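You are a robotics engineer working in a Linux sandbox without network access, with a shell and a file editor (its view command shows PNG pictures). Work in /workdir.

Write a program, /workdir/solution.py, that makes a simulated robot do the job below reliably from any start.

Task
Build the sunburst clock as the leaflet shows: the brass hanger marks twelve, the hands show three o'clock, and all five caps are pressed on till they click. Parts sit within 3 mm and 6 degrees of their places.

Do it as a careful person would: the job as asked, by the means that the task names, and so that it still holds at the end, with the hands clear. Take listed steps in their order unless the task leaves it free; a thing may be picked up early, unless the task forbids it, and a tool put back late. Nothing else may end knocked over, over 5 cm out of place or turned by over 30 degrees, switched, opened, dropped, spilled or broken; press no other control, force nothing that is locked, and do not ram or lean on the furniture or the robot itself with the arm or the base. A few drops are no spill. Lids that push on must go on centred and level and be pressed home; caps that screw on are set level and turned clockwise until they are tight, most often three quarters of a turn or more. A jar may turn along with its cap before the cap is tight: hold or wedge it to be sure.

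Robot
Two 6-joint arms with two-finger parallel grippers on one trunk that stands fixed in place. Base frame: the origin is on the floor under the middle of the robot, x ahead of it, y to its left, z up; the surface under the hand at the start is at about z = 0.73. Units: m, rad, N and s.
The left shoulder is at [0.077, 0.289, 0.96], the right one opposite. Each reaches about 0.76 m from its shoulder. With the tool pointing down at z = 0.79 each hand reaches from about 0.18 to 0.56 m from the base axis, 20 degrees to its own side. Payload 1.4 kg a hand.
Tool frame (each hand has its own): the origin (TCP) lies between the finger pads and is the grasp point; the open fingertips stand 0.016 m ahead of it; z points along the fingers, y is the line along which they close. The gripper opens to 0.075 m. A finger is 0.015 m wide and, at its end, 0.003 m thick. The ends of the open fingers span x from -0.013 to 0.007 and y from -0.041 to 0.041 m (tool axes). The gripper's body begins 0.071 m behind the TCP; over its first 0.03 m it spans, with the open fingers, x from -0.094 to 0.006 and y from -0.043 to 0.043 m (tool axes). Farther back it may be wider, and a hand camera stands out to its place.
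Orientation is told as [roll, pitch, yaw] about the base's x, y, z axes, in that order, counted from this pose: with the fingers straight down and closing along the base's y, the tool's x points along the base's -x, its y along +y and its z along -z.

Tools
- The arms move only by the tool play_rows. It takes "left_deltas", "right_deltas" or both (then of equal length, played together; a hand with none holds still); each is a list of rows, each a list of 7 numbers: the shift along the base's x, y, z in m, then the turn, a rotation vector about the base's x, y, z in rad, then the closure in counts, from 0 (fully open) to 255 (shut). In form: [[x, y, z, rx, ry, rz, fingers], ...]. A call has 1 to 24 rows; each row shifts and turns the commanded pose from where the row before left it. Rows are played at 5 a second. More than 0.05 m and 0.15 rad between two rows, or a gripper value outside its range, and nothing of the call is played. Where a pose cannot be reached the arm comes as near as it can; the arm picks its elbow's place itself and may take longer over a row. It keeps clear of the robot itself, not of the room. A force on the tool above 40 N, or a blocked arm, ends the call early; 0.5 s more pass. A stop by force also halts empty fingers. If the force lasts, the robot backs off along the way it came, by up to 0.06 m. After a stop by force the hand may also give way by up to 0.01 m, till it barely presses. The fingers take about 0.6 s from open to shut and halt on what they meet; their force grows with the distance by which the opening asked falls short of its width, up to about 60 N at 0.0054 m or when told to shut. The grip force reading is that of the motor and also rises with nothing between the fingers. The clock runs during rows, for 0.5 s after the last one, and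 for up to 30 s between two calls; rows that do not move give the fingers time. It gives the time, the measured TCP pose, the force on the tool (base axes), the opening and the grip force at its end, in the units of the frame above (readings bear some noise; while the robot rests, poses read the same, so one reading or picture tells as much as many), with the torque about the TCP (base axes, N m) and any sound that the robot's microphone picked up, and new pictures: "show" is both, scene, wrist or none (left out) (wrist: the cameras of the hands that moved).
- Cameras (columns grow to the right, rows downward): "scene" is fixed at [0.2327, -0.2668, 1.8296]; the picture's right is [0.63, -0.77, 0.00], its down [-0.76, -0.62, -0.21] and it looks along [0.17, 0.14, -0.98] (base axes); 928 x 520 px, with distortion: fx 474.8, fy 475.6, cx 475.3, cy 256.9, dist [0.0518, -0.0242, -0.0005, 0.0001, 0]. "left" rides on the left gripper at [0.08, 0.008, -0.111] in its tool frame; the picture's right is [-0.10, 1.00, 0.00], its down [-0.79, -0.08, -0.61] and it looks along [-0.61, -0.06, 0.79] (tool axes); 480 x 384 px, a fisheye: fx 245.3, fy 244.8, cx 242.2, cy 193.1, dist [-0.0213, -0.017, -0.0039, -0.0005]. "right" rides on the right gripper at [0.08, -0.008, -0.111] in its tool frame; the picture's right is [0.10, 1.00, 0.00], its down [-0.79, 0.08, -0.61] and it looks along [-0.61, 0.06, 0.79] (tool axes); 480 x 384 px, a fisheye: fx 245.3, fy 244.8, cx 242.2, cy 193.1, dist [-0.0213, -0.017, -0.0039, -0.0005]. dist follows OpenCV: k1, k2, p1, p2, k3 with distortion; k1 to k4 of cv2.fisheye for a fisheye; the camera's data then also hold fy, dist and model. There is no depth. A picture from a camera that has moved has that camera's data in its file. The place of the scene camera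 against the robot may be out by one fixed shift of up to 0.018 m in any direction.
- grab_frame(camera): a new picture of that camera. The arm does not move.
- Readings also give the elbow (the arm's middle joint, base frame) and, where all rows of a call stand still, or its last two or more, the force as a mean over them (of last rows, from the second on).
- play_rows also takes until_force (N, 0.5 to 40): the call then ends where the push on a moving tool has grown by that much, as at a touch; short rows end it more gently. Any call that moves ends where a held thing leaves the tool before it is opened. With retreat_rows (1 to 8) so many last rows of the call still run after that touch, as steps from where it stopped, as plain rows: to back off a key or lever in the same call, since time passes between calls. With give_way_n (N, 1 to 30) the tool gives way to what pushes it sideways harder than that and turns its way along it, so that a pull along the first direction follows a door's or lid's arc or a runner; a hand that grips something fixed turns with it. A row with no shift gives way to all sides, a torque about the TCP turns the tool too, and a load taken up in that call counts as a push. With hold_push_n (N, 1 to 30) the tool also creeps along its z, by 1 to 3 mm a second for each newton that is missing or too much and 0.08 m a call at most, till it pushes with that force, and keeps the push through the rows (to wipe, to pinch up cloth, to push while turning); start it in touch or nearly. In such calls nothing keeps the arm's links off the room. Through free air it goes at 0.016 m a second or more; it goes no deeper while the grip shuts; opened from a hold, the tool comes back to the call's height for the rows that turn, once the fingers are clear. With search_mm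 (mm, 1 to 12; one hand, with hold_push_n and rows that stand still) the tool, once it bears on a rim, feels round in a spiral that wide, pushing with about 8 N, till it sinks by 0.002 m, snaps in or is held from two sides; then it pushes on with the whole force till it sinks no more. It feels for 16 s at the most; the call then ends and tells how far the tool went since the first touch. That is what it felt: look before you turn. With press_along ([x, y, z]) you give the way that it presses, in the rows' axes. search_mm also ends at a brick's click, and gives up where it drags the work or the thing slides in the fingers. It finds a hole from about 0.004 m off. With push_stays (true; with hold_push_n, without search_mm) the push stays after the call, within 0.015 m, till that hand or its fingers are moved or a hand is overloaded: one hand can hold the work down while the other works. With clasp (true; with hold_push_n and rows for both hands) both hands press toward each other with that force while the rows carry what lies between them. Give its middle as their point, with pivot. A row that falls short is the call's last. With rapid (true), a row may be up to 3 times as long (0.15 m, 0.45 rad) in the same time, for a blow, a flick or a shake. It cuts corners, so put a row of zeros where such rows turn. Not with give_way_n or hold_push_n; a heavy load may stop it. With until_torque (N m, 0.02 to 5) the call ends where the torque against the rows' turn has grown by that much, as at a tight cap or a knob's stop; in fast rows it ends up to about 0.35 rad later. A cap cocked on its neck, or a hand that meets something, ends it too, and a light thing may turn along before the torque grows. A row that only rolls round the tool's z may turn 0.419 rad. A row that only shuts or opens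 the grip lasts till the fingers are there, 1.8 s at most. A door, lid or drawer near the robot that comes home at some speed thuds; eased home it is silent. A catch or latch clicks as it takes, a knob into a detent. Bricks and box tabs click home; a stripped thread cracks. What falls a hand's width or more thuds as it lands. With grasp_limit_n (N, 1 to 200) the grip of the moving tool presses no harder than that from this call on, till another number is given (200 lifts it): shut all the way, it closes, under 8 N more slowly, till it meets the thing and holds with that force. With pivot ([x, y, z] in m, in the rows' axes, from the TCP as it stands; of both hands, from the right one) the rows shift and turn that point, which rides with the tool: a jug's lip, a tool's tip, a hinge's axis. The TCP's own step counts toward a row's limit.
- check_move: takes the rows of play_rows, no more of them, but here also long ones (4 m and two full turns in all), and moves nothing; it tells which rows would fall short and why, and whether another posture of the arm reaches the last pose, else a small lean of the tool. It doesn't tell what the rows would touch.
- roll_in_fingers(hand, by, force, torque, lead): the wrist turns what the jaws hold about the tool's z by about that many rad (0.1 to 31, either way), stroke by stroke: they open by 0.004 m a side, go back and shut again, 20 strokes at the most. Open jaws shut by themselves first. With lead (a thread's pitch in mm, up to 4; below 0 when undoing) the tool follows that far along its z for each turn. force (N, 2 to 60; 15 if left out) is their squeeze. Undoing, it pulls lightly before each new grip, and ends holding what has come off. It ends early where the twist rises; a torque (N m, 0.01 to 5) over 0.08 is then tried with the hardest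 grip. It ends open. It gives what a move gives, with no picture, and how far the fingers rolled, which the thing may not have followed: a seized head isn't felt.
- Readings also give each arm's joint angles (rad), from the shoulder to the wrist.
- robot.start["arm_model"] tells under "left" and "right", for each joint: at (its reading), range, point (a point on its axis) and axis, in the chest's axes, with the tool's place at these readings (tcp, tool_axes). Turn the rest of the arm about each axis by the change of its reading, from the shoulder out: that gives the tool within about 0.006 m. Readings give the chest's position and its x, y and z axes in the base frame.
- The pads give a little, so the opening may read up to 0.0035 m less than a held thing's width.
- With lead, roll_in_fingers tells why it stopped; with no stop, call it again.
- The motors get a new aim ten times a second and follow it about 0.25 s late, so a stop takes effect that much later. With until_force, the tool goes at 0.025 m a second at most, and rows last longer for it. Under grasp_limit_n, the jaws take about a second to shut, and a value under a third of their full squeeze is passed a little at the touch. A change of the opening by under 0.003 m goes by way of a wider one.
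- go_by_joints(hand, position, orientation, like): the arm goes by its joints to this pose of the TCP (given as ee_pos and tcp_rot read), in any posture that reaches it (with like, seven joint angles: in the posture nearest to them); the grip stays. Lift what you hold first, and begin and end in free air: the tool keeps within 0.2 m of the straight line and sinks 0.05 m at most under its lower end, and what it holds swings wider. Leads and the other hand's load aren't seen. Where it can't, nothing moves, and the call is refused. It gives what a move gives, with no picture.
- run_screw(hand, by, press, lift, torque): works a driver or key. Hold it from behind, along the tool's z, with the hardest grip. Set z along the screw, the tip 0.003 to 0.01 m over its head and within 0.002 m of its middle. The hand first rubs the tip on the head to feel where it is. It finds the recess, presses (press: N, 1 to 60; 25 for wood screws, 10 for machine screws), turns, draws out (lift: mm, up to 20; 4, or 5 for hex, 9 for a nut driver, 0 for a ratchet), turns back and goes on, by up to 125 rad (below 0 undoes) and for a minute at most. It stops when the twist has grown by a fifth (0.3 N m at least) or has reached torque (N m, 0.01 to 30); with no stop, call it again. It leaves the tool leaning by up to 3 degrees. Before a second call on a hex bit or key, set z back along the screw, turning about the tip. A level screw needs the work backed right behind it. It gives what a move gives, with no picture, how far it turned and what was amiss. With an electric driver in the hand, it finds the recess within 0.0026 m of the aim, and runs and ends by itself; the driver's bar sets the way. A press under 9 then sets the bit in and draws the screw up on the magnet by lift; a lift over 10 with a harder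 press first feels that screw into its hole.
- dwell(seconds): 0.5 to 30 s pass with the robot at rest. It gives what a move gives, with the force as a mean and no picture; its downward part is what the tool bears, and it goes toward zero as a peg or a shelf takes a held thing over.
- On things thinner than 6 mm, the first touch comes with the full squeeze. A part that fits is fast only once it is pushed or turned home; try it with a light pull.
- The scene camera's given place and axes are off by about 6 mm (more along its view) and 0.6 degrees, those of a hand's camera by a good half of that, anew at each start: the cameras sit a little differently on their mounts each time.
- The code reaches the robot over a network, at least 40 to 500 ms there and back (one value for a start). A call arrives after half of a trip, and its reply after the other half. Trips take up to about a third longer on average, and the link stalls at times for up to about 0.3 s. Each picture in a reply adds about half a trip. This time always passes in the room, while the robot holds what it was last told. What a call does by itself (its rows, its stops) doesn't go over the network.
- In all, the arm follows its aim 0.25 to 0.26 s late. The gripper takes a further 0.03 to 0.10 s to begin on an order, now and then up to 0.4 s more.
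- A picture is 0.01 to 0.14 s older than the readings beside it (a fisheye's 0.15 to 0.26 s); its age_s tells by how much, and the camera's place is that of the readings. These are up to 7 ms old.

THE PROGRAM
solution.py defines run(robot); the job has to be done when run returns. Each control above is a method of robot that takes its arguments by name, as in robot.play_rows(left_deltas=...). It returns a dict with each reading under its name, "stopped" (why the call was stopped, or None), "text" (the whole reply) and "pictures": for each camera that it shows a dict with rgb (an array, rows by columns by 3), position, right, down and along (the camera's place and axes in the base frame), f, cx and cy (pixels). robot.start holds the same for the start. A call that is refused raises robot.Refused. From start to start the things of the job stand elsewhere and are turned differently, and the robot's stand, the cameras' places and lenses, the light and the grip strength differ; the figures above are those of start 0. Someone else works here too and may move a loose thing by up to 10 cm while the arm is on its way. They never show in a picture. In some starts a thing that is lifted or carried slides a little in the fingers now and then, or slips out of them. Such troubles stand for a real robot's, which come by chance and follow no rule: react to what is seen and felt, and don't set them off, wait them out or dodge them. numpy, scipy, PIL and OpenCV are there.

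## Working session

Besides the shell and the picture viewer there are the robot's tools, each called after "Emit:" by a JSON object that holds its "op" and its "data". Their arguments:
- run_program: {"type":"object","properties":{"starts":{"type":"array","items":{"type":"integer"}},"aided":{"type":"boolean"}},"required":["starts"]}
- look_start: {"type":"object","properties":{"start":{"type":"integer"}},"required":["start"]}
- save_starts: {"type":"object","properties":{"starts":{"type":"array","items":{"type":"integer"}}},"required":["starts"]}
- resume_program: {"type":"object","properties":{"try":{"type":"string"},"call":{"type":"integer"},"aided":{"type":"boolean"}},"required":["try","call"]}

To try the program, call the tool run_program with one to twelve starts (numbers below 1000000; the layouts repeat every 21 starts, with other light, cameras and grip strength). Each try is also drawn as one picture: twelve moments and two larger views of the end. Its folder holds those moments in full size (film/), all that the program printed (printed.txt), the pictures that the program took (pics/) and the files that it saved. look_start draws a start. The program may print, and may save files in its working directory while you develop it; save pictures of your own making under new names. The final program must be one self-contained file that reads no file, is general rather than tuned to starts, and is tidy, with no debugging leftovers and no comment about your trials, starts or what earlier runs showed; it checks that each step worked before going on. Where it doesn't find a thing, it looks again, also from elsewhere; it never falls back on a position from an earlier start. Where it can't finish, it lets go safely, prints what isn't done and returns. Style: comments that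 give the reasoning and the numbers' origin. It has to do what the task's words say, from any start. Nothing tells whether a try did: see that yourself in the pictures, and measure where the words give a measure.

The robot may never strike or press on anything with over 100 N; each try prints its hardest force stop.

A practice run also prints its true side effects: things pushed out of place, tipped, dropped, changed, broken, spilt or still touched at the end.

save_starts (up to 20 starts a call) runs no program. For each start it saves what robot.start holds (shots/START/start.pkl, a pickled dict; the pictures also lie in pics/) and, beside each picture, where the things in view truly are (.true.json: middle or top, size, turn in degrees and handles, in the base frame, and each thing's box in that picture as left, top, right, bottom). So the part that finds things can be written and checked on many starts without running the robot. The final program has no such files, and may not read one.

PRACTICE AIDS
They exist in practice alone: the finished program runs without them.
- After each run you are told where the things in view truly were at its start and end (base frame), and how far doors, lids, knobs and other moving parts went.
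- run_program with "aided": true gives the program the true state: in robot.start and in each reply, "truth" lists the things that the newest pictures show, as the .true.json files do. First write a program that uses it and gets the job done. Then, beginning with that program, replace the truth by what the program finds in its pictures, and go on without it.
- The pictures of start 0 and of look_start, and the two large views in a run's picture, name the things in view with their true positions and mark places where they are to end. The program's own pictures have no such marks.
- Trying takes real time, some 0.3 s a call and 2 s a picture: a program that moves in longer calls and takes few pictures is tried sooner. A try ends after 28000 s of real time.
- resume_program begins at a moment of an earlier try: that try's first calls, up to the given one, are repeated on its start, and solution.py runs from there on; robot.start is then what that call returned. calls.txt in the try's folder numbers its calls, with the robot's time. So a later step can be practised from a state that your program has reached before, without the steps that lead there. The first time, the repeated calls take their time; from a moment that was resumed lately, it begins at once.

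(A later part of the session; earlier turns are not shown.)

View /workdir/view/m.png

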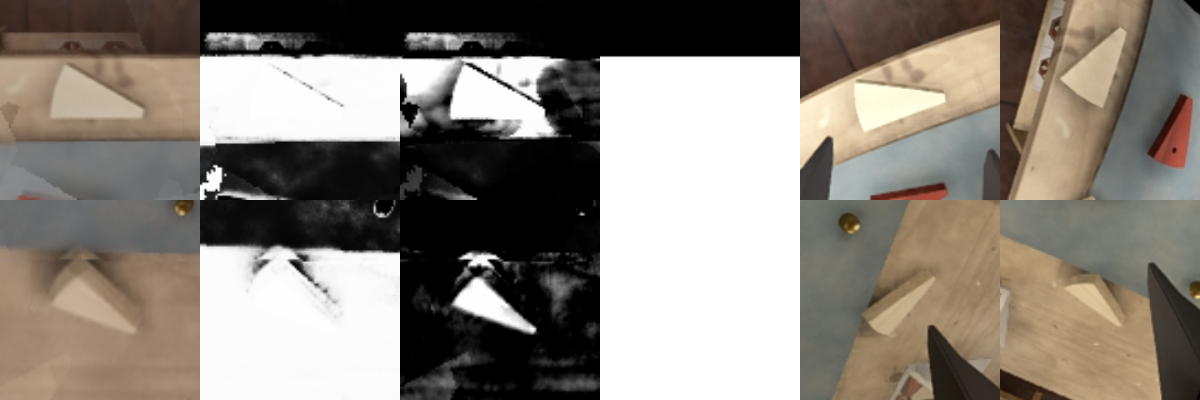

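```bash
cd /workdir; ls; ls src exp; wc -l src/*.py; cat exp/sel.py; cat exp/build.sh; cat exp/final.sh
```

```text
exp
pics
runs
shots
solution.py
src
start0
view
exp:
T.pkl
a1.py
a2.py
a3.py
a4.py
ba.pkl
ba.py
ba1.py
build.sh
c1.pkl
c1.py
c2.py
cal1.py
cal2.py
cal3.py
cr.py
cs.py
cv0.py
cv1.py
cv2_.py
cv3.py
cv4.py
cv5.py
cv6.py
d1.py
d2.py
d3.py
d4.py
d5.py
d6.py
d7.py
d8.py
dbg.py
dv.py
e1.py
e2.py
e20.py
e21.py
e3.py
e30.py
e31.py
e32.py
e33.py
e34.py
e35.py
e36.py
e37.py
e38.py
e4.py
ed.py
f1.py
f2.py
far.py
final.sh
g1.py
g2.py
hd.py
j1.py
j2.py
j3.py
j4.py
j5.py
j6.py
j7.py
j8.py
k4.py
k5.py
k6.py
k7.py
k8.py
kin1.py
kin2.py
kin3.py
l2.py
l3.py
l4.py
l5.py
l6.py
lead.py
lg.sh
lib0.py
m1.py
m2.py
m3.py
m4.py
m5.py
m6.py
m7.py
m8.py
mc.py
mc2.py
mock.py
mont.py
mp1.py
mp2.py
mv.py
p1.py
p2.py
p3.py
pk.py
q1.py
q2.py
rec.py
rp.py
sel.json
sel.py
sh.py
st1.py
sv.py
sv0.py
sv2.py
t1.py
t2.py
t3.py
tr.py
tx.py
vis0.py
worlds.pkl
x0.py
x1.py
x2.py
x3.py
x4.py
x5.py
x6.py
x7.py
x8.py

src:
10_geometry.py
20_kinematics.py
30_shapes.py
35_models.py
40_vision.py
45_calibration.py
50_world.py
60_arm.py
70_grasps.py
80_job.py
    87 src/10_geometry.py
    54 src/20_kinematics.py
    93 src/30_shapes.py
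   116 src/35_models.py
   126 src/40_vision.py
   149 src/45_calibration.py
   376 src/50_world.py
   184 src/60_arm.py
   183 src/70_grasps.py
   689 src/80_job.py
  2057 total


# ---- development only: a part of the job, chosen by the start's number
import json
SEL = json.load(open('/workdir/exp/sel.json')).get(os.getcwd().split('start')[-1], {})
_steps = leaflet_steps
def leaflet_steps(clock):
    s = _steps(clock)
    if not SEL: return s
    return [(k, [g[i] for i in pick]) for (k, g), pick in zip(s, SEL['steps']) if pick]
_loose = Builder.loose
def loose(self, kind):
    parts = _loose(self, kind)
    if getattr(self, 'only', None): return [p for p in parts if p is self.only or p not in self.others]
    if SEL.get('hard') and len(parts) > 1:
        busy = [p for p in parts if getattr(p, 'chosen', False)]
        if not busy:
            p = max(parts, key=lambda p: (p.kind is not p.kind.upright) + min(norm(p.middle[:2] - a.chain.root[:2]) for a in self.arms)); p.chosen = True
            busy = [p]
        return busy
    return parts
Builder.loose = loose
_play = Arm.play
def play(self, rows, **o):
    if STATE['robot'].clock > SEL.get('until', 900 if SEL else 3000): raise SystemExit('time')
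    return _play(self, rows, **o)
Arm.play = play
_survey = Builder.survey
def survey(self):
    _survey(self)
    if not SEL.get('far'): return
    # bring the riskiest parts in, without fitting them
    steps = _steps(self.world.clock)
    for part in sorted(self.world.parts, key=lambda p: -self.plan(p, []).risk)[:SEL['far']]:
        kind = part.kind.upright; goals = [g for k, g in steps if k is kind][0]
        self.only, self.others = part, list(self.world.parts)
        for n in range(7):
            try:
                if not self.loose(kind): self.find(kind, 3)
                if not self.loose(kind): trace('FAR lost'); break
                plan = min((self.plan(p, goals) for p in self.loose(kind)), key=lambda p: p.cost)
                if plan.direct and plan.cost < 3.5: trace('FAR ok', n); break
                self.advance(kind, goals)
            except Trouble as e:
                trace('TROUBLE', e); self.recover()
        else: trace('FAR failed')
    self.only = None
Builder.survey = survey
#!/bin/bash
# build.sh [extra files]: concatenates src and the extras into solution.py
cd /workdir; cat src/[0-9]*.py "$@" > solution.py; python3 -c "import ast;ast.parse(open('solution.py').read())"
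#!/bin/bash
# builds the clean solution.py
cd /workdir; cat src/[0-9]*.py | grep -v '#DBG$' > solution.py; python3 -c "import ast;ast.parse(open('solution.py').read())"; grep -n "trace(\|snap(\|DBG" solution.py; wc -l solution.py
```

```bash
cd /workdir; cat src/50_world.py
```

```text
# ---------------------------------------------------------------- the table top as a map

CELL = 2 * MM
MAP_CORNER = np.array([0.12, -0.88])
MAP = np.stack(np.mgrid[:380, :660], -1) * CELL + MAP_CORNER  # the middle of each cell


def cells(points):
    index = np.clip(((points[..., :2] - MAP_CORNER) / CELL + 0.5).astype(int), 0, np.array(MAP.shape[:2]) - 1)
    return index[..., 0], index[..., 1]


def window(points, margin):
    """The part of the map round some points."""
    low, high = cells(points.min(0) - margin), cells(points.max(0) + margin)
    return slice(low[0], high[0] + 1), slice(low[1], high[1] + 1)


def disc(radius):
    return cv2.getStructuringElement(cv2.MORPH_ELLIPSE, (2 * round(radius / CELL) + 1,) * 2)


def paint(heights, shape, pose):
    """Raises a map of heights to the top of a shape."""
    area = window(apply(pose, np.vstack(shape.solids)), CELL)
    top = shape.moved(pose).top(MAP[area].reshape(-1, 2))
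    heights[area] = np.maximum(heights[area], top.reshape(heights[area].shape))


def resting_poses(kind, pose, heights):
    """How a part can lie near a place: on the facet of the ground's hull that is under its middle.

    Close to a step the middle may be on either side, so the facets 8 mm round it count as well.
    """
    level = shift(*pose[:2, 3]) @ rz(heading(pose))
    ground = np.c_[kind.footprint, heights[cells(apply(level, at_height(kind.footprint, 0)))]]
    planes = ConvexHull(np.vstack([ground, np.r_[kind.middle, 0]])).equations
    planes = planes[planes[:, 2] > 0.5]
    poses = []
    for point in kind.middle + np.vstack([(0, 0), circle(min(8 * MM, kind.radius / 3), 6)]) if len(planes) else []:
        z = -(planes[:, :2] @ point + planes[:, 3]) / planes[:, 2]
        normal, along = planes[z.argmin(), :3], np.cross((0, 1, 0), planes[z.argmin(), :3])
        tilted = shift(*point, z.min())
        tilted[:3, :3] = np.c_[unit(along), np.cross(normal, unit(along)), normal]
        tilted = level @ tilted @ shift(*-point)
        if all(norm(tilted[:3, 2] - other[:3, 2]) > 3 * DEG for other in poses):
            poses.append(tilted)
    return poses


# ---------------------------------------------------------------- finding things

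# Tints and their spread, as those of the kinds; shadows spread the brightness.
SURROUNDINGS = {"board": ((0, 0, -0.1), (0.035, 0.03, 0.3)), "table": ((0.17, -0.19, 0.08), (0.03, 0.035, 0.2)),
                "base": ((0.24, -0.30, 0), (0.04, 0.05, 0.3)), "paper": ((0.06, -0.03, 0.2), (0.035, 0.04, 0.2)),
                "gleam": ((0.2, -0.75, 0.1), (0.05, 0.12, 0.25))}


def likeness(colours):
    """For colours relative to the board's, the probability of each kind's tint and of each of the surroundings."""
    level = np.log(np.maximum(colours, 0) + 0.03).astype(np.float32)
    tint = np.stack([level[..., 0] - level[..., 1], level[..., 2] - level[..., 1], level[..., 1] - 0.03])
    density = {}
    for name, (mean, sigma) in {**SURROUNDINGS, **{kind: kind.tint for kind in KINDS if kind is not MINUTE_HAND}}.items():
        distance = sum(((part - m) / s) ** 2 for part, m, s in zip(tint, mean, sigma))
        density[name] = (1 + distance / 6) ** -4.5 * float(1e-4 / np.prod(sigma))
    total = sum(density.values()) + 2e-4
    density[MINUTE_HAND] = density[HOUR_HAND]
    density[CAP] = density[CAP] + density.pop("gleam")
    # In bright light maple is as pale as table or paper, or burns out to the board's hue.
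    density["pale"] = density[MAPLE] + density["table"] + density["paper"] + density["board"] * (colours[..., 1] > 1.25)
    return {name: value / total for name, value in density.items()}


def mosaic(views, heights):
    """The colours on a surface as seen from above, each cell mostly from the view that is nearest and steepest."""
    colours, total = np.zeros(MAP.shape[:2] + (3,), np.float32), np.full(MAP.shape[:2], 1e-9, np.float32)
    for view in views:
        area = window(view.pose[None, :3, 3], 0.42)
        points = np.dstack([MAP[area], heights[area]])
        sight, pixels = view.pose[:3, 3] - points, view.project(points)
        steepness = sight[..., 2] / norm(sight)
        weight = view.shows(pixels) * (steepness > 0.45) * steepness ** 8 / norm(sight) ** 4
        colours[area] += weight[..., None] * view.colours(pixels) / view.white
        total[area] += weight
    return colours / total[..., None], total > 1e-6


def match_outline(kind, share, allowed, least=0.27):
    """Level poses at which a map of a kind's likeness is high inside the kind's outline and low just outside."""
    hints = (cv2.blur(share, (3, 3) if kind.radius < 0.02 else (5, 5)) > least) & allowed
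    count, labels = cv2.connectedComponents(cv2.dilate(hints.astype(np.uint8), disc(8 * MM)))
    half = int(kind.radius / CELL) + 5
    turns = [0.0] if kind.is_round else np.arange(0, 360, 10) * DEG
    templates = []
    for turn in turns:
        inside = np.zeros((2 * half + 1,) * 2, np.float32)
        inside[tuple(((kind.footprint - kind.middle) @ rz(turn)[:2, :2].T / CELL + half).round().astype(int).T)] = 1
        ring = cv2.dilate(inside, disc(8 * MM)) - cv2.dilate(inside, disc(2 * MM))
        templates.append(inside / inside.sum() - ring / ring.sum())
    found = []
    for label in range(1, count):
        blob = labels == label
        if (hints & blob).sum() * CELL ** 2 < 0.2 * len(kind.footprint) * (1.5 * MM) ** 2:
            continue
        area = window(MAP[blob], kind.radius / 2)
        scores = np.array([cv2.filter2D(share[area], -1, template, borderType=cv2.BORDER_REPLICATE)
                           for template in templates]) * (blob & allowed)[area]
        while scores.max() > least:
            turn, i, j = np.unravel_index(scores.argmax(), scores.shape)
            found.append((scores.max(), shift(*MAP[area][i, j]) @ rz(turns[turn]) @ shift(*-kind.middle)))
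            scores[:, norm(MAP[area] - MAP[area][i, j]) < max(0.55 * kind.radius, 11 * MM)] = 0
    return found


def side_contrast(view, pose):
    """How much brighter a wedge's top is than what lies beside it (as a logarithm), on the side where that is least."""
    radius = np.linspace(25, 95, 15) * MM
    contrasts = []
    for side in (1, -1):
        inner, outer = (view.project(apply(pose, at_height(np.c_[radius - PIN_CIRCLE, side * (wedge_half_width(radius) + by)], WEDGE_THICK)))
                        for by in (-2.5 * MM, 2.5 * MM))
        ratio = (view.colours(inner)[:, 2].clip(0) + 8) / (view.colours(outer)[:, 2].clip(0) + 8)
        shown = view.shows(inner) & view.shows(outer)
        contrasts += [np.log(np.median(ratio[shown]))] if shown.sum() > 3 else []
    return min(contrasts, default=1)


def outline_of(mask, smallest):
    """The convex hull of the largest patch of a mask, once everything thinner than `smallest` is gone."""
    opened = cv2.morphologyEx(mask.astype(np.uint8), cv2.MORPH_OPEN, disc(smallest / 2))
    count, labels, sizes, _ = cv2.connectedComponentsWithStats(cv2.dilate(opened, disc(smallest)))
    hull = np.zeros(mask.shape, np.uint8)
    if count > 1:
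        patch = (labels == 1 + sizes[1:, cv2.CC_STAT_AREA].argmax()) * opened
        cv2.fillConvexPoly(hull, cv2.convexHull(cv2.findNonZero(patch)), 1)
    return hull > 0


def hole_contrast(view, top):
    """How much darker the middle of a cap's top is than the ring round it, in units of that ring's unevenness."""
    middles = top + at_height(np.mgrid[-2:3, -2:3].reshape(2, -1).T * 0.75 * MM, 0)[:, None]
    ring, hole = (np.log(view.colours(view.project(middles + at_height(points, 0))).mean(-1).clip(0) + 8)
                  for points in (circle(5.2 * MM, 16), np.vstack([circle(2 * MM, 8), circle(MM, 4)])))
    level = np.median(ring, 1, keepdims=True)
    return (np.percentile(level - hole, 70, axis=1) / (abs(ring - level).mean(1) + 0.05)).max()


class Part:
    def __init__(self, kind, pose, quality=1.0):
        self.kind, self.pose, self.quality = kind, pose, quality
        self.fitted = self.is_home = self.doubted = False  # done with; heard or felt to be down; wouldn't go on its pin
        self.moves, self.tried = 0, []  # how often it was laid out, and the grasps tried since

    @property
    def middle(self):
        return apply(self.pose, np.r_[self.kind.middle, self.kind.height / 2])

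    def overlap(self, other):
        """The share of this part's volume that another part claims too."""
        inner = apply(inverse(other.pose) @ self.pose, self.kind.tops[::3] * (1, 1, 0.5))
        return ((other.kind.shape.top(inner[:, :2]) > inner[:, 2]) & (inner[:, 2] > -MM)).mean()


class World:
    """What is known of the table top: the fixed things as a map of heights, and the parts."""

    def __init__(self, board):
        self.board = self.clock = board
        self.parts, self.former, self.seats = [], [], []
        self.block_bonus = dict.fromkeys(HANDS, 0.15)  # a hand is most likely on its block till it has been gripped
        local = apply(inverse(board), at_height(MAP.reshape(-1, 2), 0)).reshape(MAP.shape[:2] + (3,))
        self.board_depth, self.base_distance = board_depth(local), norm(local[..., :2])
        self.ground = np.where(self.board_depth > 0, BOARD_TOP, TABLE)
        for radius, height in ((BASE_RADIUS, RIM_TOP), (RIM_RADIUS, FLOOR)):
            self.ground[self.base_distance < radius] = BOARD_TOP + height
        self.fixed, self.in_play = self.ground.copy(), np.ones(MAP.shape[:2], bool)
        self.unexplained = ~self.in_play  # ground that doesn't look bare, though no part is known there
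        self.landmarks = board_shape() + base_shape()

    def white(self, views):
        """The board's colour as one camera sees it; all tints are relative to it."""
        colours, seen = mosaic(views, self.ground)
        return np.median(colours[seen & (self.board_depth > 0.01) & (self.base_distance > 0.14)], 0)

    def learn_surroundings(self, views):
        """Finds the table's outline, the leaflet, the cloth, and the hanger that marks twelve."""
        colours, seen = mosaic(views, self.ground)
        share = {name: value * seen for name, value in likeness(colours).items()}
        table = outline_of((share["table"] + share[MAPLE] > 0.5) | (self.board_depth > 0), 0.03)
        leaflet = outline_of((share["paper"] > 0.7) & (MAP[..., 0] > self.board[0, 3] + 0.2), 0.012)
        # The cloth has the colour of brass, but is wider than any cap.
        yellow = cv2.morphologyEx((share[CAP] > 0.4).astype(np.uint8), cv2.MORPH_CLOSE, disc(2 * MM))
        cloth = cv2.morphologyEx(cv2.morphologyEx(yellow, cv2.MORPH_OPEN, disc(10 * MM)), cv2.MORPH_CLOSE, disc(0.04)) > 0
        # The leaflet leans back by 32 degrees from its foot; 1.8 is a little steeper. Cleats ring the base.
        self.fixed += np.minimum(1.8 * CELL * np.cumsum(leaflet, 0), 0.26) + 0.01 * leaflet + 0.03 * cloth
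        self.fixed[(self.base_distance > BASE_RADIUS) & (self.base_distance < 0.128)] = BOARD_TOP + 0.011
        # The tall and short pins tell the clock's angle up to a quarter turn, and the hanger tells the quarter.
        pins, prior = pins_shape(), spread([0.7 * MM] * 3, [0.1 * DEG] * 2, 3 * DEG)
        nearest = sorted(views, key=lambda view: -len(view.outline(pins, self.board)[0]) / norm(view.pose[:3, 3] - self.board[:3, 3]))[:6]
        trials = [[fit_edges(view, pins, self.board @ rz(turn), prior, [(self.landmarks, self.board)]) for view in nearest]
                  for turn in np.arange(0, 90, 6) * DEG]
        fits = max(trials, key=lambda fits: np.average([fit.support for fit in fits], weights=[fit.count + 1 for fit in fits]))
        quarters = self.board @ rz(np.median([heading(inverse(self.board) @ fit.pose) for fit in fits]) + np.arange(4) * np.pi / 2)
        self.clock = quarters[share[CAP][cells(apply(quarters, at_height(circle(3 * MM, 8) + (0.126, 0), 0)))].sum(1).argmax()]
        self.landmarks += pins.moved(inverse(self.board) @ self.clock)
        for thing in [base_shape()] + [prism(circle(2.5 * MM, 8), FLOOR, SHORT_PIN if hour % 3 else TALL_PIN)
                                       .moved(hour_frame(hour) @ shift(PIN_CIRCLE)) for hour in range(12)]:
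            paint(self.fixed, thing, self.clock)
        hanger = norm(MAP - apply(self.clock, np.array([0.123, 0, 0]))[:2]) < 0.016
        self.in_play = table & ~leaflet & ~cloth & ~hanger & (self.board_depth > -0.3)
        plain = np.where(self.board_depth > 0, share["board"] * (colours[..., 1] < 1.25), share["table"] + share["base"] + share[MAPLE]) > 0.3
        self.unexplained = cv2.morphologyEx((~plain & seen).astype(np.uint8), cv2.MORPH_OPEN, disc(4 * MM)) > 0

    def on_base(self, part):
        return self.base_distance[cells(part.middle)] < BASE_RADIUS

    def heights(self, without=()):
        heights = self.fixed.copy()
        for part in self.parts:
            if part not in without:
                paint(heights, part.kind.shape, part.pose)
        return heights

    def blockers(self, point, without=()):
        """What may hide something at a point."""
        return [(part.kind.shape, part.pose) for part in self.parts if part not in without
                and norm(part.middle - point) < 0.14] + [(self.landmarks, self.board)]

    def clearest(self, views, kind, pose):
        """The views, the best for seeing a part first."""
        def worth(view):
            outline = apply(pose, at_height(kind.footprint[::7], kind.height))
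            sight = view.pose[:3, 3] - pose[:3, 3]
            return view.shows(view.project(outline)).mean() ** 3 * sight[2] / norm(sight) ** 3
        return sorted(views, key=worth, reverse=True)

    def locate(self, kind, pose, view, sigma, without=()):
        """The part of a kind that lies near a pose, with a quality from 0 to 1: its edges' support, if its tint is right.
        Seen at a slant a top may gleam in any colour, so the tint counts little for a part that is known already."""
        ground = self.ground if self.base_distance[cells(pose[:3, 3])] > 0.16 else self.heights(without)
        blockers = self.blockers(pose[:3, 3], without)
        for sigma in (sigma, 1.5 * MM):
            # A cap is too small for its size in the picture to tell its height.
            prior = spread([sigma] * 2, (0.5 if kind.upright is CAP else 1.2) * MM, [1.5 * DEG] * 2, 1e-4 if kind.is_round else sigma / kind.radius)
            poses = resting_poses(kind, pose, ground)
            starts = [(lying, 0) for lying in poses]
            # On its pin a part lies lower than the map of heights allows; that is likelier than lying askew on top.
            starts += [(seat @ rz(heading(pose) - heading(seat)), 0.1) for other, seat in self.seats
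                       if other is kind and norm(seat[:2, 3] - pose[:2, 3]) < 8 * MM]
            if kind in HANDS:
                starts += [(shift(*pose[:2, 3], self.ground[cells(pose[:3, 3])] + BLOCK) @ rz(heading(pose)), self.block_bonus[kind])]
            fits = [(fit_edges(view, kind.shape, lying, prior, blockers), bonus) for lying, bonus in starts]
            fit = max(fits, key=lambda item: item[0].support + item[1], default=[Fit(pose, prior, 0.0, 0)])[0]
            pose = fit.pose
        known = any(part in self.parts for part in without)
        quality = fit.support * np.clip((self.tinted(kind, pose, view) or 0) / 0.5, 0.8 * known, 1)
        # The table can be as pale as maple, and the board's edge and a shadow make half a wedge's outline.
        if kind is MAPLE:
            quality *= np.clip(side_contrast(view, pose) / 0.12, 0.45, 1)
        return Part(kind, pose, quality)

    def locate_askew(self, part, view):
        """A part that has fallen onto pins or other parts may lie at any tilt. So free a fit always scores a little higher."""
        kind, blockers, fits = part.kind, self.blockers(part.middle, [part]), []
        starts = [part.pose] + resting_poses(kind, part.pose, self.ground)[:1] + resting_poses(kind, part.pose, self.heights([part]))[:2]
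        for pose in [shift(*step) @ start for start in starts for step in np.vstack([(0, 0), circle(8 * MM, 5)])]:
            for sigma in (4 * MM, 2 * MM):
                fit = fit_edges(view, kind.shape, pose, spread([sigma] * 3, [sigma / kind.radius] * 3), blockers)
                pose = fit.pose
            fits.append(fit)
        fit = max(fits, key=lambda fit: fit.support)
        return Part(kind, fit.pose, (fit.support - 0.09) * min((self.tinted(kind, fit.pose, view) or 0) / 0.5, 1))

    def relocate(self, part, view):
        """A known part as a view shows it. Its place is searched more widely, and a cap is tried in every posture."""
        found = [self.locate(part.kind, part.pose, view, 2.5 * MM, [part])]
        if found[0].quality < 0.62 and (found[0].quality > 0.15 or part in self.parts):
            middle = shift(*part.middle)
            motions = [shift(*step) for step in circle(5 * MM, 5)]
            if found[0].quality < 0.4 and part in self.parts:
                motions += [shift(*step) for step in circle(11 * MM, 7)]
                motions += [middle @ rz(turn * DEG) @ inverse(middle) for turn in (-24, -12, 12, 24) if not part.kind.is_round]
            found += [self.locate(part.kind, motion @ part.pose, view, 2.5 * MM, [part]) for motion in motions]
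        best = max(found, key=lambda seen: seen.quality - 8 * norm(seen.middle - part.middle))
        if best.quality < 0.55 and part.kind in WEDGES + [ROSETTE] and (part in self.parts or self.on_base(part)):
            best = max(best, self.locate_askew(part, view), key=lambda seen: seen.quality)
        if part.kind.upright is CAP and best.quality > 0.3:
            centre = shift(*best.middle[:2], part.pose[2, 3]) @ rz(heading(part.pose))
            others = [(kind, turn) for kind in CAP.postures for turn in ([0] if kind.is_round else np.arange(8) * np.pi / 4)]
            found = [best] + [self.locate(kind, centre @ rz(turn), view, 1.5 * MM, [part]) for kind, turn in others]
            trace("   postures", best.middle * 1e3, np.array([seen.quality * 100 for seen in found]))  #DBG
            # An upturned cap's edges are faint, but its hole tells it. A cap rarely lies on its side, unless it was laid so.
            hole = max(hole_contrast(view, apply(seen.pose, np.r_[0, 0, CAP.height])) for seen in found[1:3])
            bonus = {CAP: 0.09 - 0.06 * part.doubted, UPTURNED_CAP: 0.13 + hole / 40, LYING_CAP: 0.16 * (part.kind is LYING_CAP)}
            trace("   hole", hole)  #DBG
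            best = max(found, key=lambda seen: seen.quality + bonus[seen.kind])
            # From afar or at a slant the postures look alike.
            sight = view.pose[:3, 3] - best.middle
            if best.kind is not part.kind and (norm(sight) > 0.2 or sight[2] < 0.62 * norm(sight)):
                best = Part(part.kind, shift(*(best.middle - part.middle)[:2]) @ part.pose, best.quality)
        return best

    def clash(self, part, without=None):
        """True if a part seems to lie where another one is."""
        return any(max(part.overlap(other), other.overlap(part)) > 0.3 for other in self.parts
                   if other is not without and norm(other.middle - part.middle) < 0.1)

    def forget(self, part):
        if part in self.parts:
            self.parts.remove(part)
            self.former.append(part)

    def forget_moved(self, view, blockers):
        """Drops the loose parts whose places are plainly empty in a view."""
        eye = view.pose[:3, 3]
        for part in [part for part in self.parts if not part.fitted]:
            sight = eye - part.middle
            if norm(sight) < 0.3 and sight[2] > 0.6 * norm(sight) and part.kind.upright is not CAP:
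                share = self.tinted(part.kind, part.pose, view, 0.9)
                hidden = any(shape.hides(apply(inverse(place), eye), apply(inverse(place), part.middle[None]))[0]
                             for shape, place in blockers + self.blockers(part.middle, [part]))
                if share is not None and share < 0.15 and not hidden and self.locate(part.kind, part.pose, view, 2.5 * MM, [part]).quality < 0.4:
                    trace("   gone", part.kind.name, part.middle * 1e3)  #DBG
                    self.forget(part)

    def tinted(self, kind, pose, view, least=0.4):
        """The share of a part's top that has the right tint, or None if too little of it is in the picture."""
        pixels = view.project(apply(pose, kind.tops[::3]))
        shown = view.shows(pixels)
        if shown.mean() < least:
            return None
        share = likeness(view.colours(pixels[shown]) / view.white)
        return share["pale" if kind is MAPLE else kind.upright].mean()

    def missing(self, kind):
        return kind.count - sum(part.kind.upright is kind for part in self.parts)

    def search(self, views, least):
        """Adds the parts that aren't known yet, as far as these views show them with the least quality."""
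        surface = self.ground.copy()
        for part in self.parts:
            if part.fitted:
                paint(surface, part.kind.shape, part.pose)
        colours, seen = mosaic(views, surface + 0.01)
        share = likeness(colours)
        # Maple is told from the table by being brighter than its surroundings.
        brighter = cv2.morphologyEx(np.log(np.maximum(colours[..., 2], 0.03)), cv2.MORPH_TOPHAT, disc(24 * MM))
        share[MAPLE] = share["pale"] * np.clip(brighter / 0.25 - 0.2, 0, 1)
        # Highlights and reflections eat into a cap's brass.
        share[CAP] = np.maximum(share[CAP], 0.7 * cv2.dilate(share[CAP], disc(2 * MM)))
        found = []
        for kind in filter(self.missing, KINDS):
            taken = np.zeros(surface.shape)
            for part in self.parts:
                if part.kind.tint is kind.tint:
                    paint(taken, part.kind.shape, part.pose)
            open_ground = seen & self.in_play & (cv2.dilate(taken, disc(2 * MM)) == 0)
            matches = match_outline(kind, share[kind].astype(np.float32), open_ground)
            for _, pose in sorted(matches, key=lambda match: -match[0])[:self.missing(kind) + 4]:
                trace("   match", kind.name, pose[:2, 3] * 1e3, _)  #DBG
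                pose[2, 3] = surface[cells(pose[:3, 3])]
                parts = [self.relocate(Part(kind, pose), view) for view in self.clearest(views, kind, pose)[:2]]
                parts[0].quality = np.mean([part.quality for part in parts])
                found.append(parts[0])
        for part in sorted(found, key=lambda part: -part.quality):
            trace("   found", part.kind.name, part.middle * 1e3, round(part.quality, 2), self.clash(part))  #DBG
            if part.quality > least and self.missing(part.kind.upright) and not self.clash(part):
                self.parts.append(part)
                self.unexplained &= norm(MAP - part.middle[:2]) > part.kind.radius + 0.012
                # What has been tried on a part still counts when it is found again.
                for old in self.former:
                    if old.kind.upright is part.kind.upright and norm(old.middle - part.middle) < 0.015:
                        part.tried, part.moves, part.doubted = old.tried, old.moves, old.doubted
```

```bash
cd /workdir; cat src/80_job.py | sed -n 1,360p
```

```text
# ---------------------------------------------------------------- the job

# Places to look from, about each shoulder: azimuth towards the other arm, radius, height over the table, lean, roll, tilt.
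SURVEY = {"right": [(22, 0.36, 0.19, 12, 0, 0), (25, 0.40, 0.17, 12, 60, 0), (42, 0.44, 0.17, 15, 80, 0), (40, 0.27, 0.17, 0, 25, 0),
                    (5, 0.24, 0.17, -5, 0, 0), (-30, 0.24, 0.17, -5, 0, 0), (-62, 0.26, 0.17, 0, -25, 0), (-62, 0.45, 0.17, 15, -70, 0),
                    (-42, 0.49, 0.16, 22, -60, 0), (-20, 0.50, 0.15, 25, -50, 0), (-12, 0.50, 0.15, 25, 50, 0),
                    (8, 0.50, 0.15, 25, 60, 0), (25, 0.44, 0.13, 10, -50, 15)],
          "left": [(40, 0.38, 0.19, 15, 0, 0), (50, 0.42, 0.17, 15, 45, 0), (52, 0.46, 0.15, 20, -30, -12), (30, 0.50, 0.15, 25, -50, 0),
                   (18, 0.50, 0.15, 25, 55, 0), (-5, 0.47, 0.17, 20, 55, 0), (-5, 0.27, 0.17, 0, 0, 0), (30, 0.24, 0.17, -5, 0, 0)]}
PARKED = (-35, 0.28, 0.2, 0, 0, 0)

# A part's place on the clock; `pin` is how far its pin or the arbor reaches above its underside there.
Goal = namedtuple("Goal", "name pose pin")


def leaflet_steps(clock):
    """The kinds in the leaflet's order, each with its places."""
    def on_pins(hours, seat, top):
        return [Goal(f"at {hour or 12}", clock @ hour_frame(hour) @ shift(PIN_CIRCLE, 0, seat), top - seat) for hour in hours]

    def on_arbor(hour, seat):
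        return [Goal("on the arbor", clock @ hour_frame(hour) @ shift(z=seat * MM), ARBOR_TOP - seat * MM)]

    return [(PADAUK, on_pins((0, 3, 6, 9), FLOOR, TALL_PIN)), (MAPLE, on_pins((1, 4, 7, 10), FLOOR, SHORT_PIN)),
            (WALNUT, on_pins((2, 5, 8, 11), FLOOR, SHORT_PIN)), (CAP, on_pins((0, 3, 6, 9), DIAL, TALL_PIN)),
            (ROSETTE, on_arbor(0, 35.3)), (HOUR_HAND, on_arbor(3, 45.2)), (MINUTE_HAND, on_arbor(0, 54.2)), (CAP, on_arbor(0, 63.5))]


def is_over(part, goal):
    """A picture tells a place to some 3 mm. A wedge's turn on its pin is set right by its neighbours; a hand's is not."""
    step = difference(part.pose, goal.pose)
    return norm(step[:2]) < 4.5 * MM and (part.kind.is_round or abs(step[5]) < (4 if part.kind in HANDS else 9) * DEG)


def perched_on(seat):
    """Beside its hole a short pin holds a wedge up, with its point on the floor."""
    return seat @ shift(z=SHORT_PIN - FLOOR) @ ry(-np.arcsin((SHORT_PIN - FLOOR) / (PIN_CIRCLE - WEDGE_TIP)))


def about_shoulder(arm, azimuth, radius, height, lean, roll, tilt):
    inward = DEG if arm.side == "right" else -DEG
    return shift(*arm.chain.root[:2]) @ rz(azimuth * inward) @ shift(radius, 0, TABLE + height) \
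        @ ry(-lean * DEG) @ rx(tilt * inward) @ rz(roll * inward) @ DOWN


class Load:
    """A part in the fingers: its pose in the tool's frame as it was gripped, and as it was last seen."""

    def __init__(self, part, in_hand, width, fine):
        self.part, self.kind, self.width, self.fine = part, part.kind, width, fine
        self.gripped = self.in_hand = in_hand

    def tool_for(self, pose):
        return pose @ inverse(self.in_hand)


Plan = namedtuple("Plan", "cost part arm grasp width opening fine direct risk")


class Builder:
    """Surveys the table and then fits part after part. The right arm fits, since the base stands before it;
    a part that it can't take in a grasp that suits the clock is first laid out afresh by either arm."""

    def __init__(self, robot):
        self.arms = [Arm(robot, "right"), Arm(robot, "left")]
        self.fitter, self.active = self.arms[0], None
        self.world = self.load = None
        self.tables = {kind: grasp_table(kind) for upright in KINDS for kind in upright.postures}
        self.last_place, self.chance = np.zeros(3), np.random.default_rng(0)

    # ------------------------------------------------------------ looking

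    def survey(self):
        """Calibrates each arm on the board and the base, and maps the table from the same pictures."""
        board, views = None, []
        for arm in self.arms:
            arm.regain_command()
        for arm, other in (self.arms, self.arms[::-1]):
            other.follow(np.linspace(other.q, other.joints(about_shoulder(other, *PARKED)), 30), speed=0.2)
            own = []
            for place in SURVEY[arm.side]:
                arm.follow(np.linspace(arm.q, arm.chain.joints(about_shoulder(arm, *place)), 30), speed=0.2)
                own.append(arm.photograph())
            calibration = arm.calibration
            calibration.learn_mount(own)
            board = rough_calibration(calibration, own, board)
            self.world = self.world or World(board)
            for _ in range(2):
                calibration.covariance = calibration.basis @ calibration.basis.T
                fits = [calibration.learn(view, self.world.landmarks, board, [(self.world.landmarks, board)]) for view in own]
            trace("calibrated", arm.side, calibration.errors[3:9] / DEG, np.array([fit.support if fit else 0 for fit in fits]))  #DBG
            arm.white = self.world.white(own)
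            for view in own:
                view.white = arm.white
            views += own
            self.active = arm
        self.world.learn_surroundings(views)
        self.world.search(views, 0.35)

    def look(self, arm, resting_at=None):
        """Takes a picture, places the arm by the board and the base in it, and measures how the load sits in the fingers."""
        view, world, load = arm.photograph(), self.world, self.load
        held = [(load.kind.shape, arm.pose @ load.in_hand)] if load else []
        fit = arm.calibration.learn(view, world.landmarks, world.board, world.blockers(arm.pose[:3, 3]) + held)
        before = arm.pose  #DBG
        arm.correction = view.pose @ inverse(arm.calibration.tool(view.q) @ arm.calibration.mount)
        trace("    look", fit and round(fit.support, 2), fit and fit.count, difference(arm.correction @ before, before) * SC)  #DBG
        known = len(world.parts)
        world.forget_moved(view, held)
        if resting_at is not None:
            load.gripped = inverse(arm.pose) @ shift(z=resting_at - (arm.pose @ load.gripped)[2, 3]) @ arm.pose @ load.gripped
        if load:
            self.measure_load(arm, view)
        elif len(world.parts) < known:
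            world.search([view], 0.55)
        return view

    def measure_load(self, arm, view):
        load, tool = self.load, arm.pose
        axes = np.kron(np.eye(2), tool[:3, :3])

        def fit_from(in_hand, scale, height=np.inf):
            # The pads fix a part across their faces far better than along them.
            prior = axes @ spread(np.array([1.5, 0.7, 1]) * MM * scale, np.array([1.2, 2.5, 1.5]) * DEG * scale) @ axes.T
            prior -= np.outer(prior[2], prior[2]) / (prior[2, 2] + height ** 2)
            return fit_edges(view, load.kind.shape, tool @ in_hand, prior, self.world.blockers(tool[:3, 3]))

        # A part's size in the picture tells its distance to 2 mm only; its height is known better from where it lay.
        fits = [fit_from(load.gripped, 1, 0.1 * MM)]
        # A cap mirrors what lies under it: its edges are faint, and they don't tell its tilt.
        if fits[0].support < (0.35 if load.kind.upright is CAP else 0.6):
            # The part has slid, or turned until its sides lie on the pads.
            upward = inverse(load.gripped)[:3, :3].T[:, 2]
            starts = [load.in_hand, load.gripped]
            starts += [TIP @ nudge(np.eye(4), np.r_[0, 0, 0, upward * turn * DEG]) @ inverse(TIP) @ load.gripped
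                       for turn in (-24, -12, 12, 24) if not load.kind.is_round and load.kind.upright is not CAP]
            fits += [fit_from(start, 2) for start in starts]
        # A freer fit gains up to 0.1 from shadows alone, and more by hiding edges behind other parts.
        fit = max(fits, key=lambda fit: fit.support * min((fit.count + 1) / (fits[0].count + 1), 1) + 0.11 * (fit is fits[0]))
        trace("    load", fits[0].support, fit.support, fit.count, difference(inverse(tool) @ fit.pose, load.gripped) * SC)  #DBG
        snap(view, "load", [(load.kind.shape, fit.pose, ()), (self.world.landmarks, self.world.board, self.world.blockers(tool[:3, 3]) + [(load.kind.shape, fit.pose)])], fit.pose[:3, 3])  #DBG
        if fit.support > 0.35:
            load.in_hand = inverse(tool) @ fit.pose
            if fit is not fits[0]:
                load.gripped = load.in_hand

    def find(self, kind, most=None):
        """Looks for a missing part from so many places at the most, first from where its last place is best seen."""
        # Chance varies the places, so that a second search sees things in another light.
        places = [(arm, about_shoulder(arm, *place + self.chance.uniform(-1, 1, 6) * (5, 0, 0.015, 0, 12, 0)))
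                  for arm in self.arms for place in SURVEY[arm.side]]

        def remoteness(item):
            camera = item[1] @ item[0].calibration.mount
            return norm(hit_level(camera[:3, 3], camera[:3, 2] - 0.4 * camera[:3, 1], BOARD_TOP) - self.last_place)

        places.sort(key=remoteness)
        views, missing = [], self.world.missing(kind)
        for arm, place in (places[:3] + sorted(places[3:], key=lambda item: item[0] is not places[2][0]))[:most]:
            self.travel(arm, place)
            views.append(self.look(arm))
            self.world.search(views[-1:], 0.55)
            if self.world.missing(kind) < missing:
                return
        self.world.search(views, 0.35)

    def find_again(self, kind, view):
        """A part has slipped or has been moved; unknown, it could get in the way."""
        missing = self.world.missing(kind)
        self.world.search([view], 0.55)
        if self.world.missing(kind) == missing > 0:
            self.find(kind, 3)

    def loose(self, kind):
        return [part for part in self.world.parts if part.kind.upright is kind and not part.fitted]

    # ------------------------------------------------------------ going from place to place

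    def travel(self, arm, target):
        """Up, across and down, no higher than needed: a part that slips then has no long way to fall."""
        if self.active is not arm:
            self.park(self.active)
            self.active, arm.command = arm, None  # a stop of one arm also resets the other's command
        arm.regain_command()
        arm.forget_place()
        obstacles, start = Obstacles(self.world.heights()), arm.pose
        carried = apply(self.load.in_hand, self.load.kind.tops[::4] * (1, 1, 0)) if self.load else TIP[None, :3, 3]
        for z in TABLE + np.arange(0.03, 0.25, 0.008):
            ends = np.array([arm.raised(start, z), arm.raised(target, z)])
            poses = arm.calibration.tool(np.linspace(*arm.joints(ends), 60))
            swing = arm.joints(shift(z=np.linspace(*ends[:, 2, 3], 60) - poses[:, 2, 3]) @ poses)
            swing[:, 2] = np.maximum(swing[:, 2], 0.1)
            poses = arm.calibration.tool(swing)
            points = apply(poses, carried)
            spare = (points[..., 2] - obstacles.far[cells(points)]).min() - (7 * MM if self.load else 0)
            # In motion the arm may hang 1 cm below its path, and a load may droop in the fingers.
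            if min(obstacles.room(poses, arm.width, obstacles.far).min(), spare) > 0.011:
                break
        paths = [arm.line(start, ends[0]), swing, arm.line(ends[1], target)]
        arm.follow(*[path for path in paths if abs(path[-1] - path[0]).max() > 0.003], speed=0.13 if self.load else 0.18)

    def park(self, arm):
        self.travel(arm, about_shoulder(arm, *PARKED))

    def rise(self, arm, by):
        arm.move(arm.raised(arm.pose, arm.pose[2, 3] + by))

    # ------------------------------------------------------------ choosing

    def near(self, part):
        return [arm for arm in self.arms if norm(part.middle[:2] - arm.chain.root[:2]) < 0.8]

    def fit_costs(self, kind, goals, in_hand, width, obstacles):
        """For each way of holding a part, the costs of its goals, and of each pose that looks the same there.
        A wedge may be let go up to 9 mm above its seat."""
        return np.stack([place_costs(self.fitter, shift(z=9 * MM * (kind in WEDGES)) @ turned(kind, goal.pose), in_hand, width,
                                     obstacles, goal.pin + 6 * MM, 1.5) for goal in goals], 1)

    def grasp_values(self, kind, goals):
        """What remains to be paid after each grasp of a kind, if the part goes on at once."""
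        table = self.tables[kind]
        values = np.where(table.fine, 0.0, np.inf)
        if kind is kind.upright and goals:
            obstacles = Obstacles(self.world.heights([part for part in self.world.parts if not part.fitted]))
            values[table.fine] = self.fit_costs(kind, goals, inverse(table.pose[table.fine]), table.width[table.fine], obstacles).min((1, 2))
        return values

    def plan(self, part, goals, without=()):
        """The cheapest way to take a part: straight to a goal, or to lay it out afresh, which costs 4 more.
        The cost of the picking alone is its risk."""
        table, obstacles = self.tables[part.kind], Obstacles(self.world.heights([part, *without]))
        values, plans = self.grasp_values(part.kind, goals), []
        upright = part.kind is part.kind.upright
        for arm in self.near(part):
            costs, openings = pick_costs(arm, turned(part.kind, part.pose), table, obstacles)
            grasps = turned(part.kind, np.eye(4)) @ table.pose[:, None]
            for other, grasp in part.tried:
                step = difference(grasps, grasp)
                costs += 1.5 * (other is arm) * np.exp(-norm(step[..., 3:]) / 0.25)
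            onward = values + (0 if upright else 4) if goals and (arm is self.fitter or not upright) else np.inf + values
            aside = (4 if upright else 8) + 3 * part.moves
            total = costs + np.minimum(onward, aside)[:, None] + 0.7 * (arm is not self.active)
            n, k = np.unravel_index(total.argmin(), total.shape)
            plans.append(Plan(total[n, k], part, arm, grasps[n, k], table.width[n], openings[n, k], table.fine[n],
                              upright and onward[n] < aside, costs[n, k]))
        return min(plans, key=lambda plan: plan.cost, default=Plan(np.inf, part, *[None] * 6, np.inf))

    def advance(self, kind, goals):
        """One move towards fitting a part of a kind; a goal that is reached leaves the list."""
        if not self.loose(kind):
            self.find(kind)
        if not self.loose(kind):
            raise Trouble(f"no loose {kind.name} is to be seen")
        for part, (n, goal) in product(self.loose(kind), enumerate(goals)):
            if is_over(part, goal) and self.is_down(part, goal):
                trace("DONE", kind.name, goal.name, difference(part.pose, goal.pose) * SC)  #DBG
                part.fitted, part.pose = True, shift(*goal.pose[:3, 3]) @ rz(heading(part.pose))
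                return goals.pop(n)
        # A part that has gone astray on the clock comes first, and one that was seen poorly comes last.
        astray = [part for part in self.loose(kind) if self.world.on_base(part)]
        plan = min((self.plan(part, goals) for part in astray or self.loose(kind)),
                   key=lambda plan: min(plan.cost, 30) + 6 * max(0, 0.5 - plan.part.quality))
        if plan.risk > 6 and self.set_free(plan):
            return
        if np.isinf(plan.cost):
            self.last_place = plan.part.middle
            self.world.forget(plan.part)
            self.find(kind, 3)
            raise Trouble(f"the {kind.name} is out of reach")
        if self.pick(plan) and not (plan.direct and self.fit(goals)):
            self.lay_out(plan.arm, goals)
            plan.part.tried = [(plan.arm, plan.grasp)] * bool(plan.direct)

    def set_free(self, plan):
        """A part that no safe grasp fits is either hemmed in by a neighbour, which is moved, or is shoved to a better place."""
        part = plan.part
        for other in self.world.parts:
            if other is not part and not other.fitted and other.kind not in HANDS and other.moves < 2 \
                    and norm(other.middle - part.middle) < 0.17 and self.plan(part, [], [other]).risk < 5:
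                clearing = self.plan(other, [])
                if clearing.risk < 5:
                    if self.pick(clearing):
                        self.lay_out(clearing.arm, [], part)
                    return True
        return (part.kind not in HANDS or np.isinf(plan.risk)) and self.shove(part, plan.risk)

    # ------------------------------------------------------------ handling

    def confirm(self, arm, part):
        """Looks at a part from just above it. True if it lies about as it was thought to."""
        world, known = self.world, list(self.world.parts)
        view = self.look(arm)
        seen = world.relocate(part, view)
        step = difference(seen.pose, part.pose)
        trace("   seen", seen.kind.name, seen.quality, step * SC)  #DBG
        snap(view, "seen", [(seen.kind.shape, seen.pose, ())], part.middle)  #DBG
        self.last_place = part.middle
        # On bare ground a part that isn't there scores about 0.2; the base is full of edges.
        least = 0.38 if world.on_base(part) else 0.3
        if seen.quality < least or part not in world.parts or world.clash(seen, part):
            world.forget(part)
            if not any(other.kind is part.kind and other not in known for other in world.parts):
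                self.find_again(part.kind.upright, view)
            return False
        same = seen.kind is part.kind and norm(seen.middle - part.middle) < 12 * MM and norm(step[3:]) < 10 * DEG
        part.kind, part.pose, part.quality = seen.kind, seen.pose, seen.quality
        return same

    def pick(self, plan):
        arm, part = plan.arm, plan.part
        trace("PICK", part.kind.name, part.middle * 1e3, arm.side, "cost", plan.cost, "risk", plan.risk, "direct" * int(plan.direct), "fine" * int(plan.fine), "lean", 180 - slope(plan.grasp) / DEG, "turn", wrap(np.arctan2(plan.grasp[0, 1], plan.grasp[1, 1]), np.pi) / DEG, "z", lowest_point(plan.grasp, plan.width) * 1e3, "w", plan.width * 1e3, plan.opening * 1e3)  #DBG
        part.tried.append((arm, plan.grasp))
        above = shift(z=part.kind.height + 8 * MM - (plan.grasp @ TIP)[2, 3])
        self.travel(arm, above @ part.pose @ plan.grasp)
        arm.open(plan.opening)
        if not self.confirm(arm, part):
            return False
        target, grounded = part.pose @ plan.grasp, is_grounded(plan.grasp, plan.width)
        if arm.chain.margin(arm.joints(target)) < 0.005 \
                or Obstacles(self.world.heights([part])).room(target, plan.opening) < -(4 if grounded else 2) * MM:
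            trace("   no longer fits")  #DBG
            return False
        arm.settle(shift(z=-5 * MM) @ above @ target, 1.5 * MM, 10 * MM, 2)
        if grounded:
            # Commanded 6 mm into the ground, the soft arm rests on it with about 2 N.
            for deeper in (6 * MM, 12 * MM):
                arm.move(shift(z=-deeper) @ target, 0.04)
                trace("      miss", arm.miss(target) * 1e3)  #DBG
                if arm.miss(target)[2] > -MM:
                    break
        else:
            arm.move(target, 0.04)
            arm.settle(target, 1.5 * MM, 1.2 * MM)
        if norm(arm.miss(target)[:2]) > 6 * MM or not -3 * MM < arm.miss(target)[2] < 7 * MM:
            raise Trouble(f"the fingers didn't get down beside the {part.kind.name}")
        arm.grip(40 if part.kind is CAP else 20)
        arm.snapped = False
        in_hand = inverse(arm.pose) @ part.pose
        in_hand[1, 3] = inverse(plan.grasp)[1, 3]
        trace("   gripped", arm.width * 1e3, arm.miss(target) * 1e3)  #DBG
        if part.kind in HANDS:
            self.world.block_bonus[part.kind] = -0.15
        if arm.width < 0.5 * plan.width:
            raise Trouble(f"the fingers missed the {part.kind.name}")
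        # A cap is 14.6 mm across and 11.8 mm high, and the pads give by about 0.6 mm.
        if part.kind in (CAP, UPTURNED_CAP) and arm.width < 12.5 * MM:
            part.kind, part.pose = LYING_CAP, shift(*part.pose[:3, 3]) @ rz(np.arctan2(arm.pose[1, 1], arm.pose[0, 1]))
            raise Trouble("the cap lies on its side")
        if part.kind in HANDS:
            paint(self.world.fixed, prism(circle(13 * MM, 12), -BLOCK, 0), part.pose)
        self.world.forget(part)
        self.load = Load(part, in_hand, plan.width, plan.fine)
        self.rise(arm, 18 * MM)
        self.look(arm)
        if arm.width < 0.4 * plan.width:
            raise Trouble(f"the {part.kind.name} was left behind")
        return True
```

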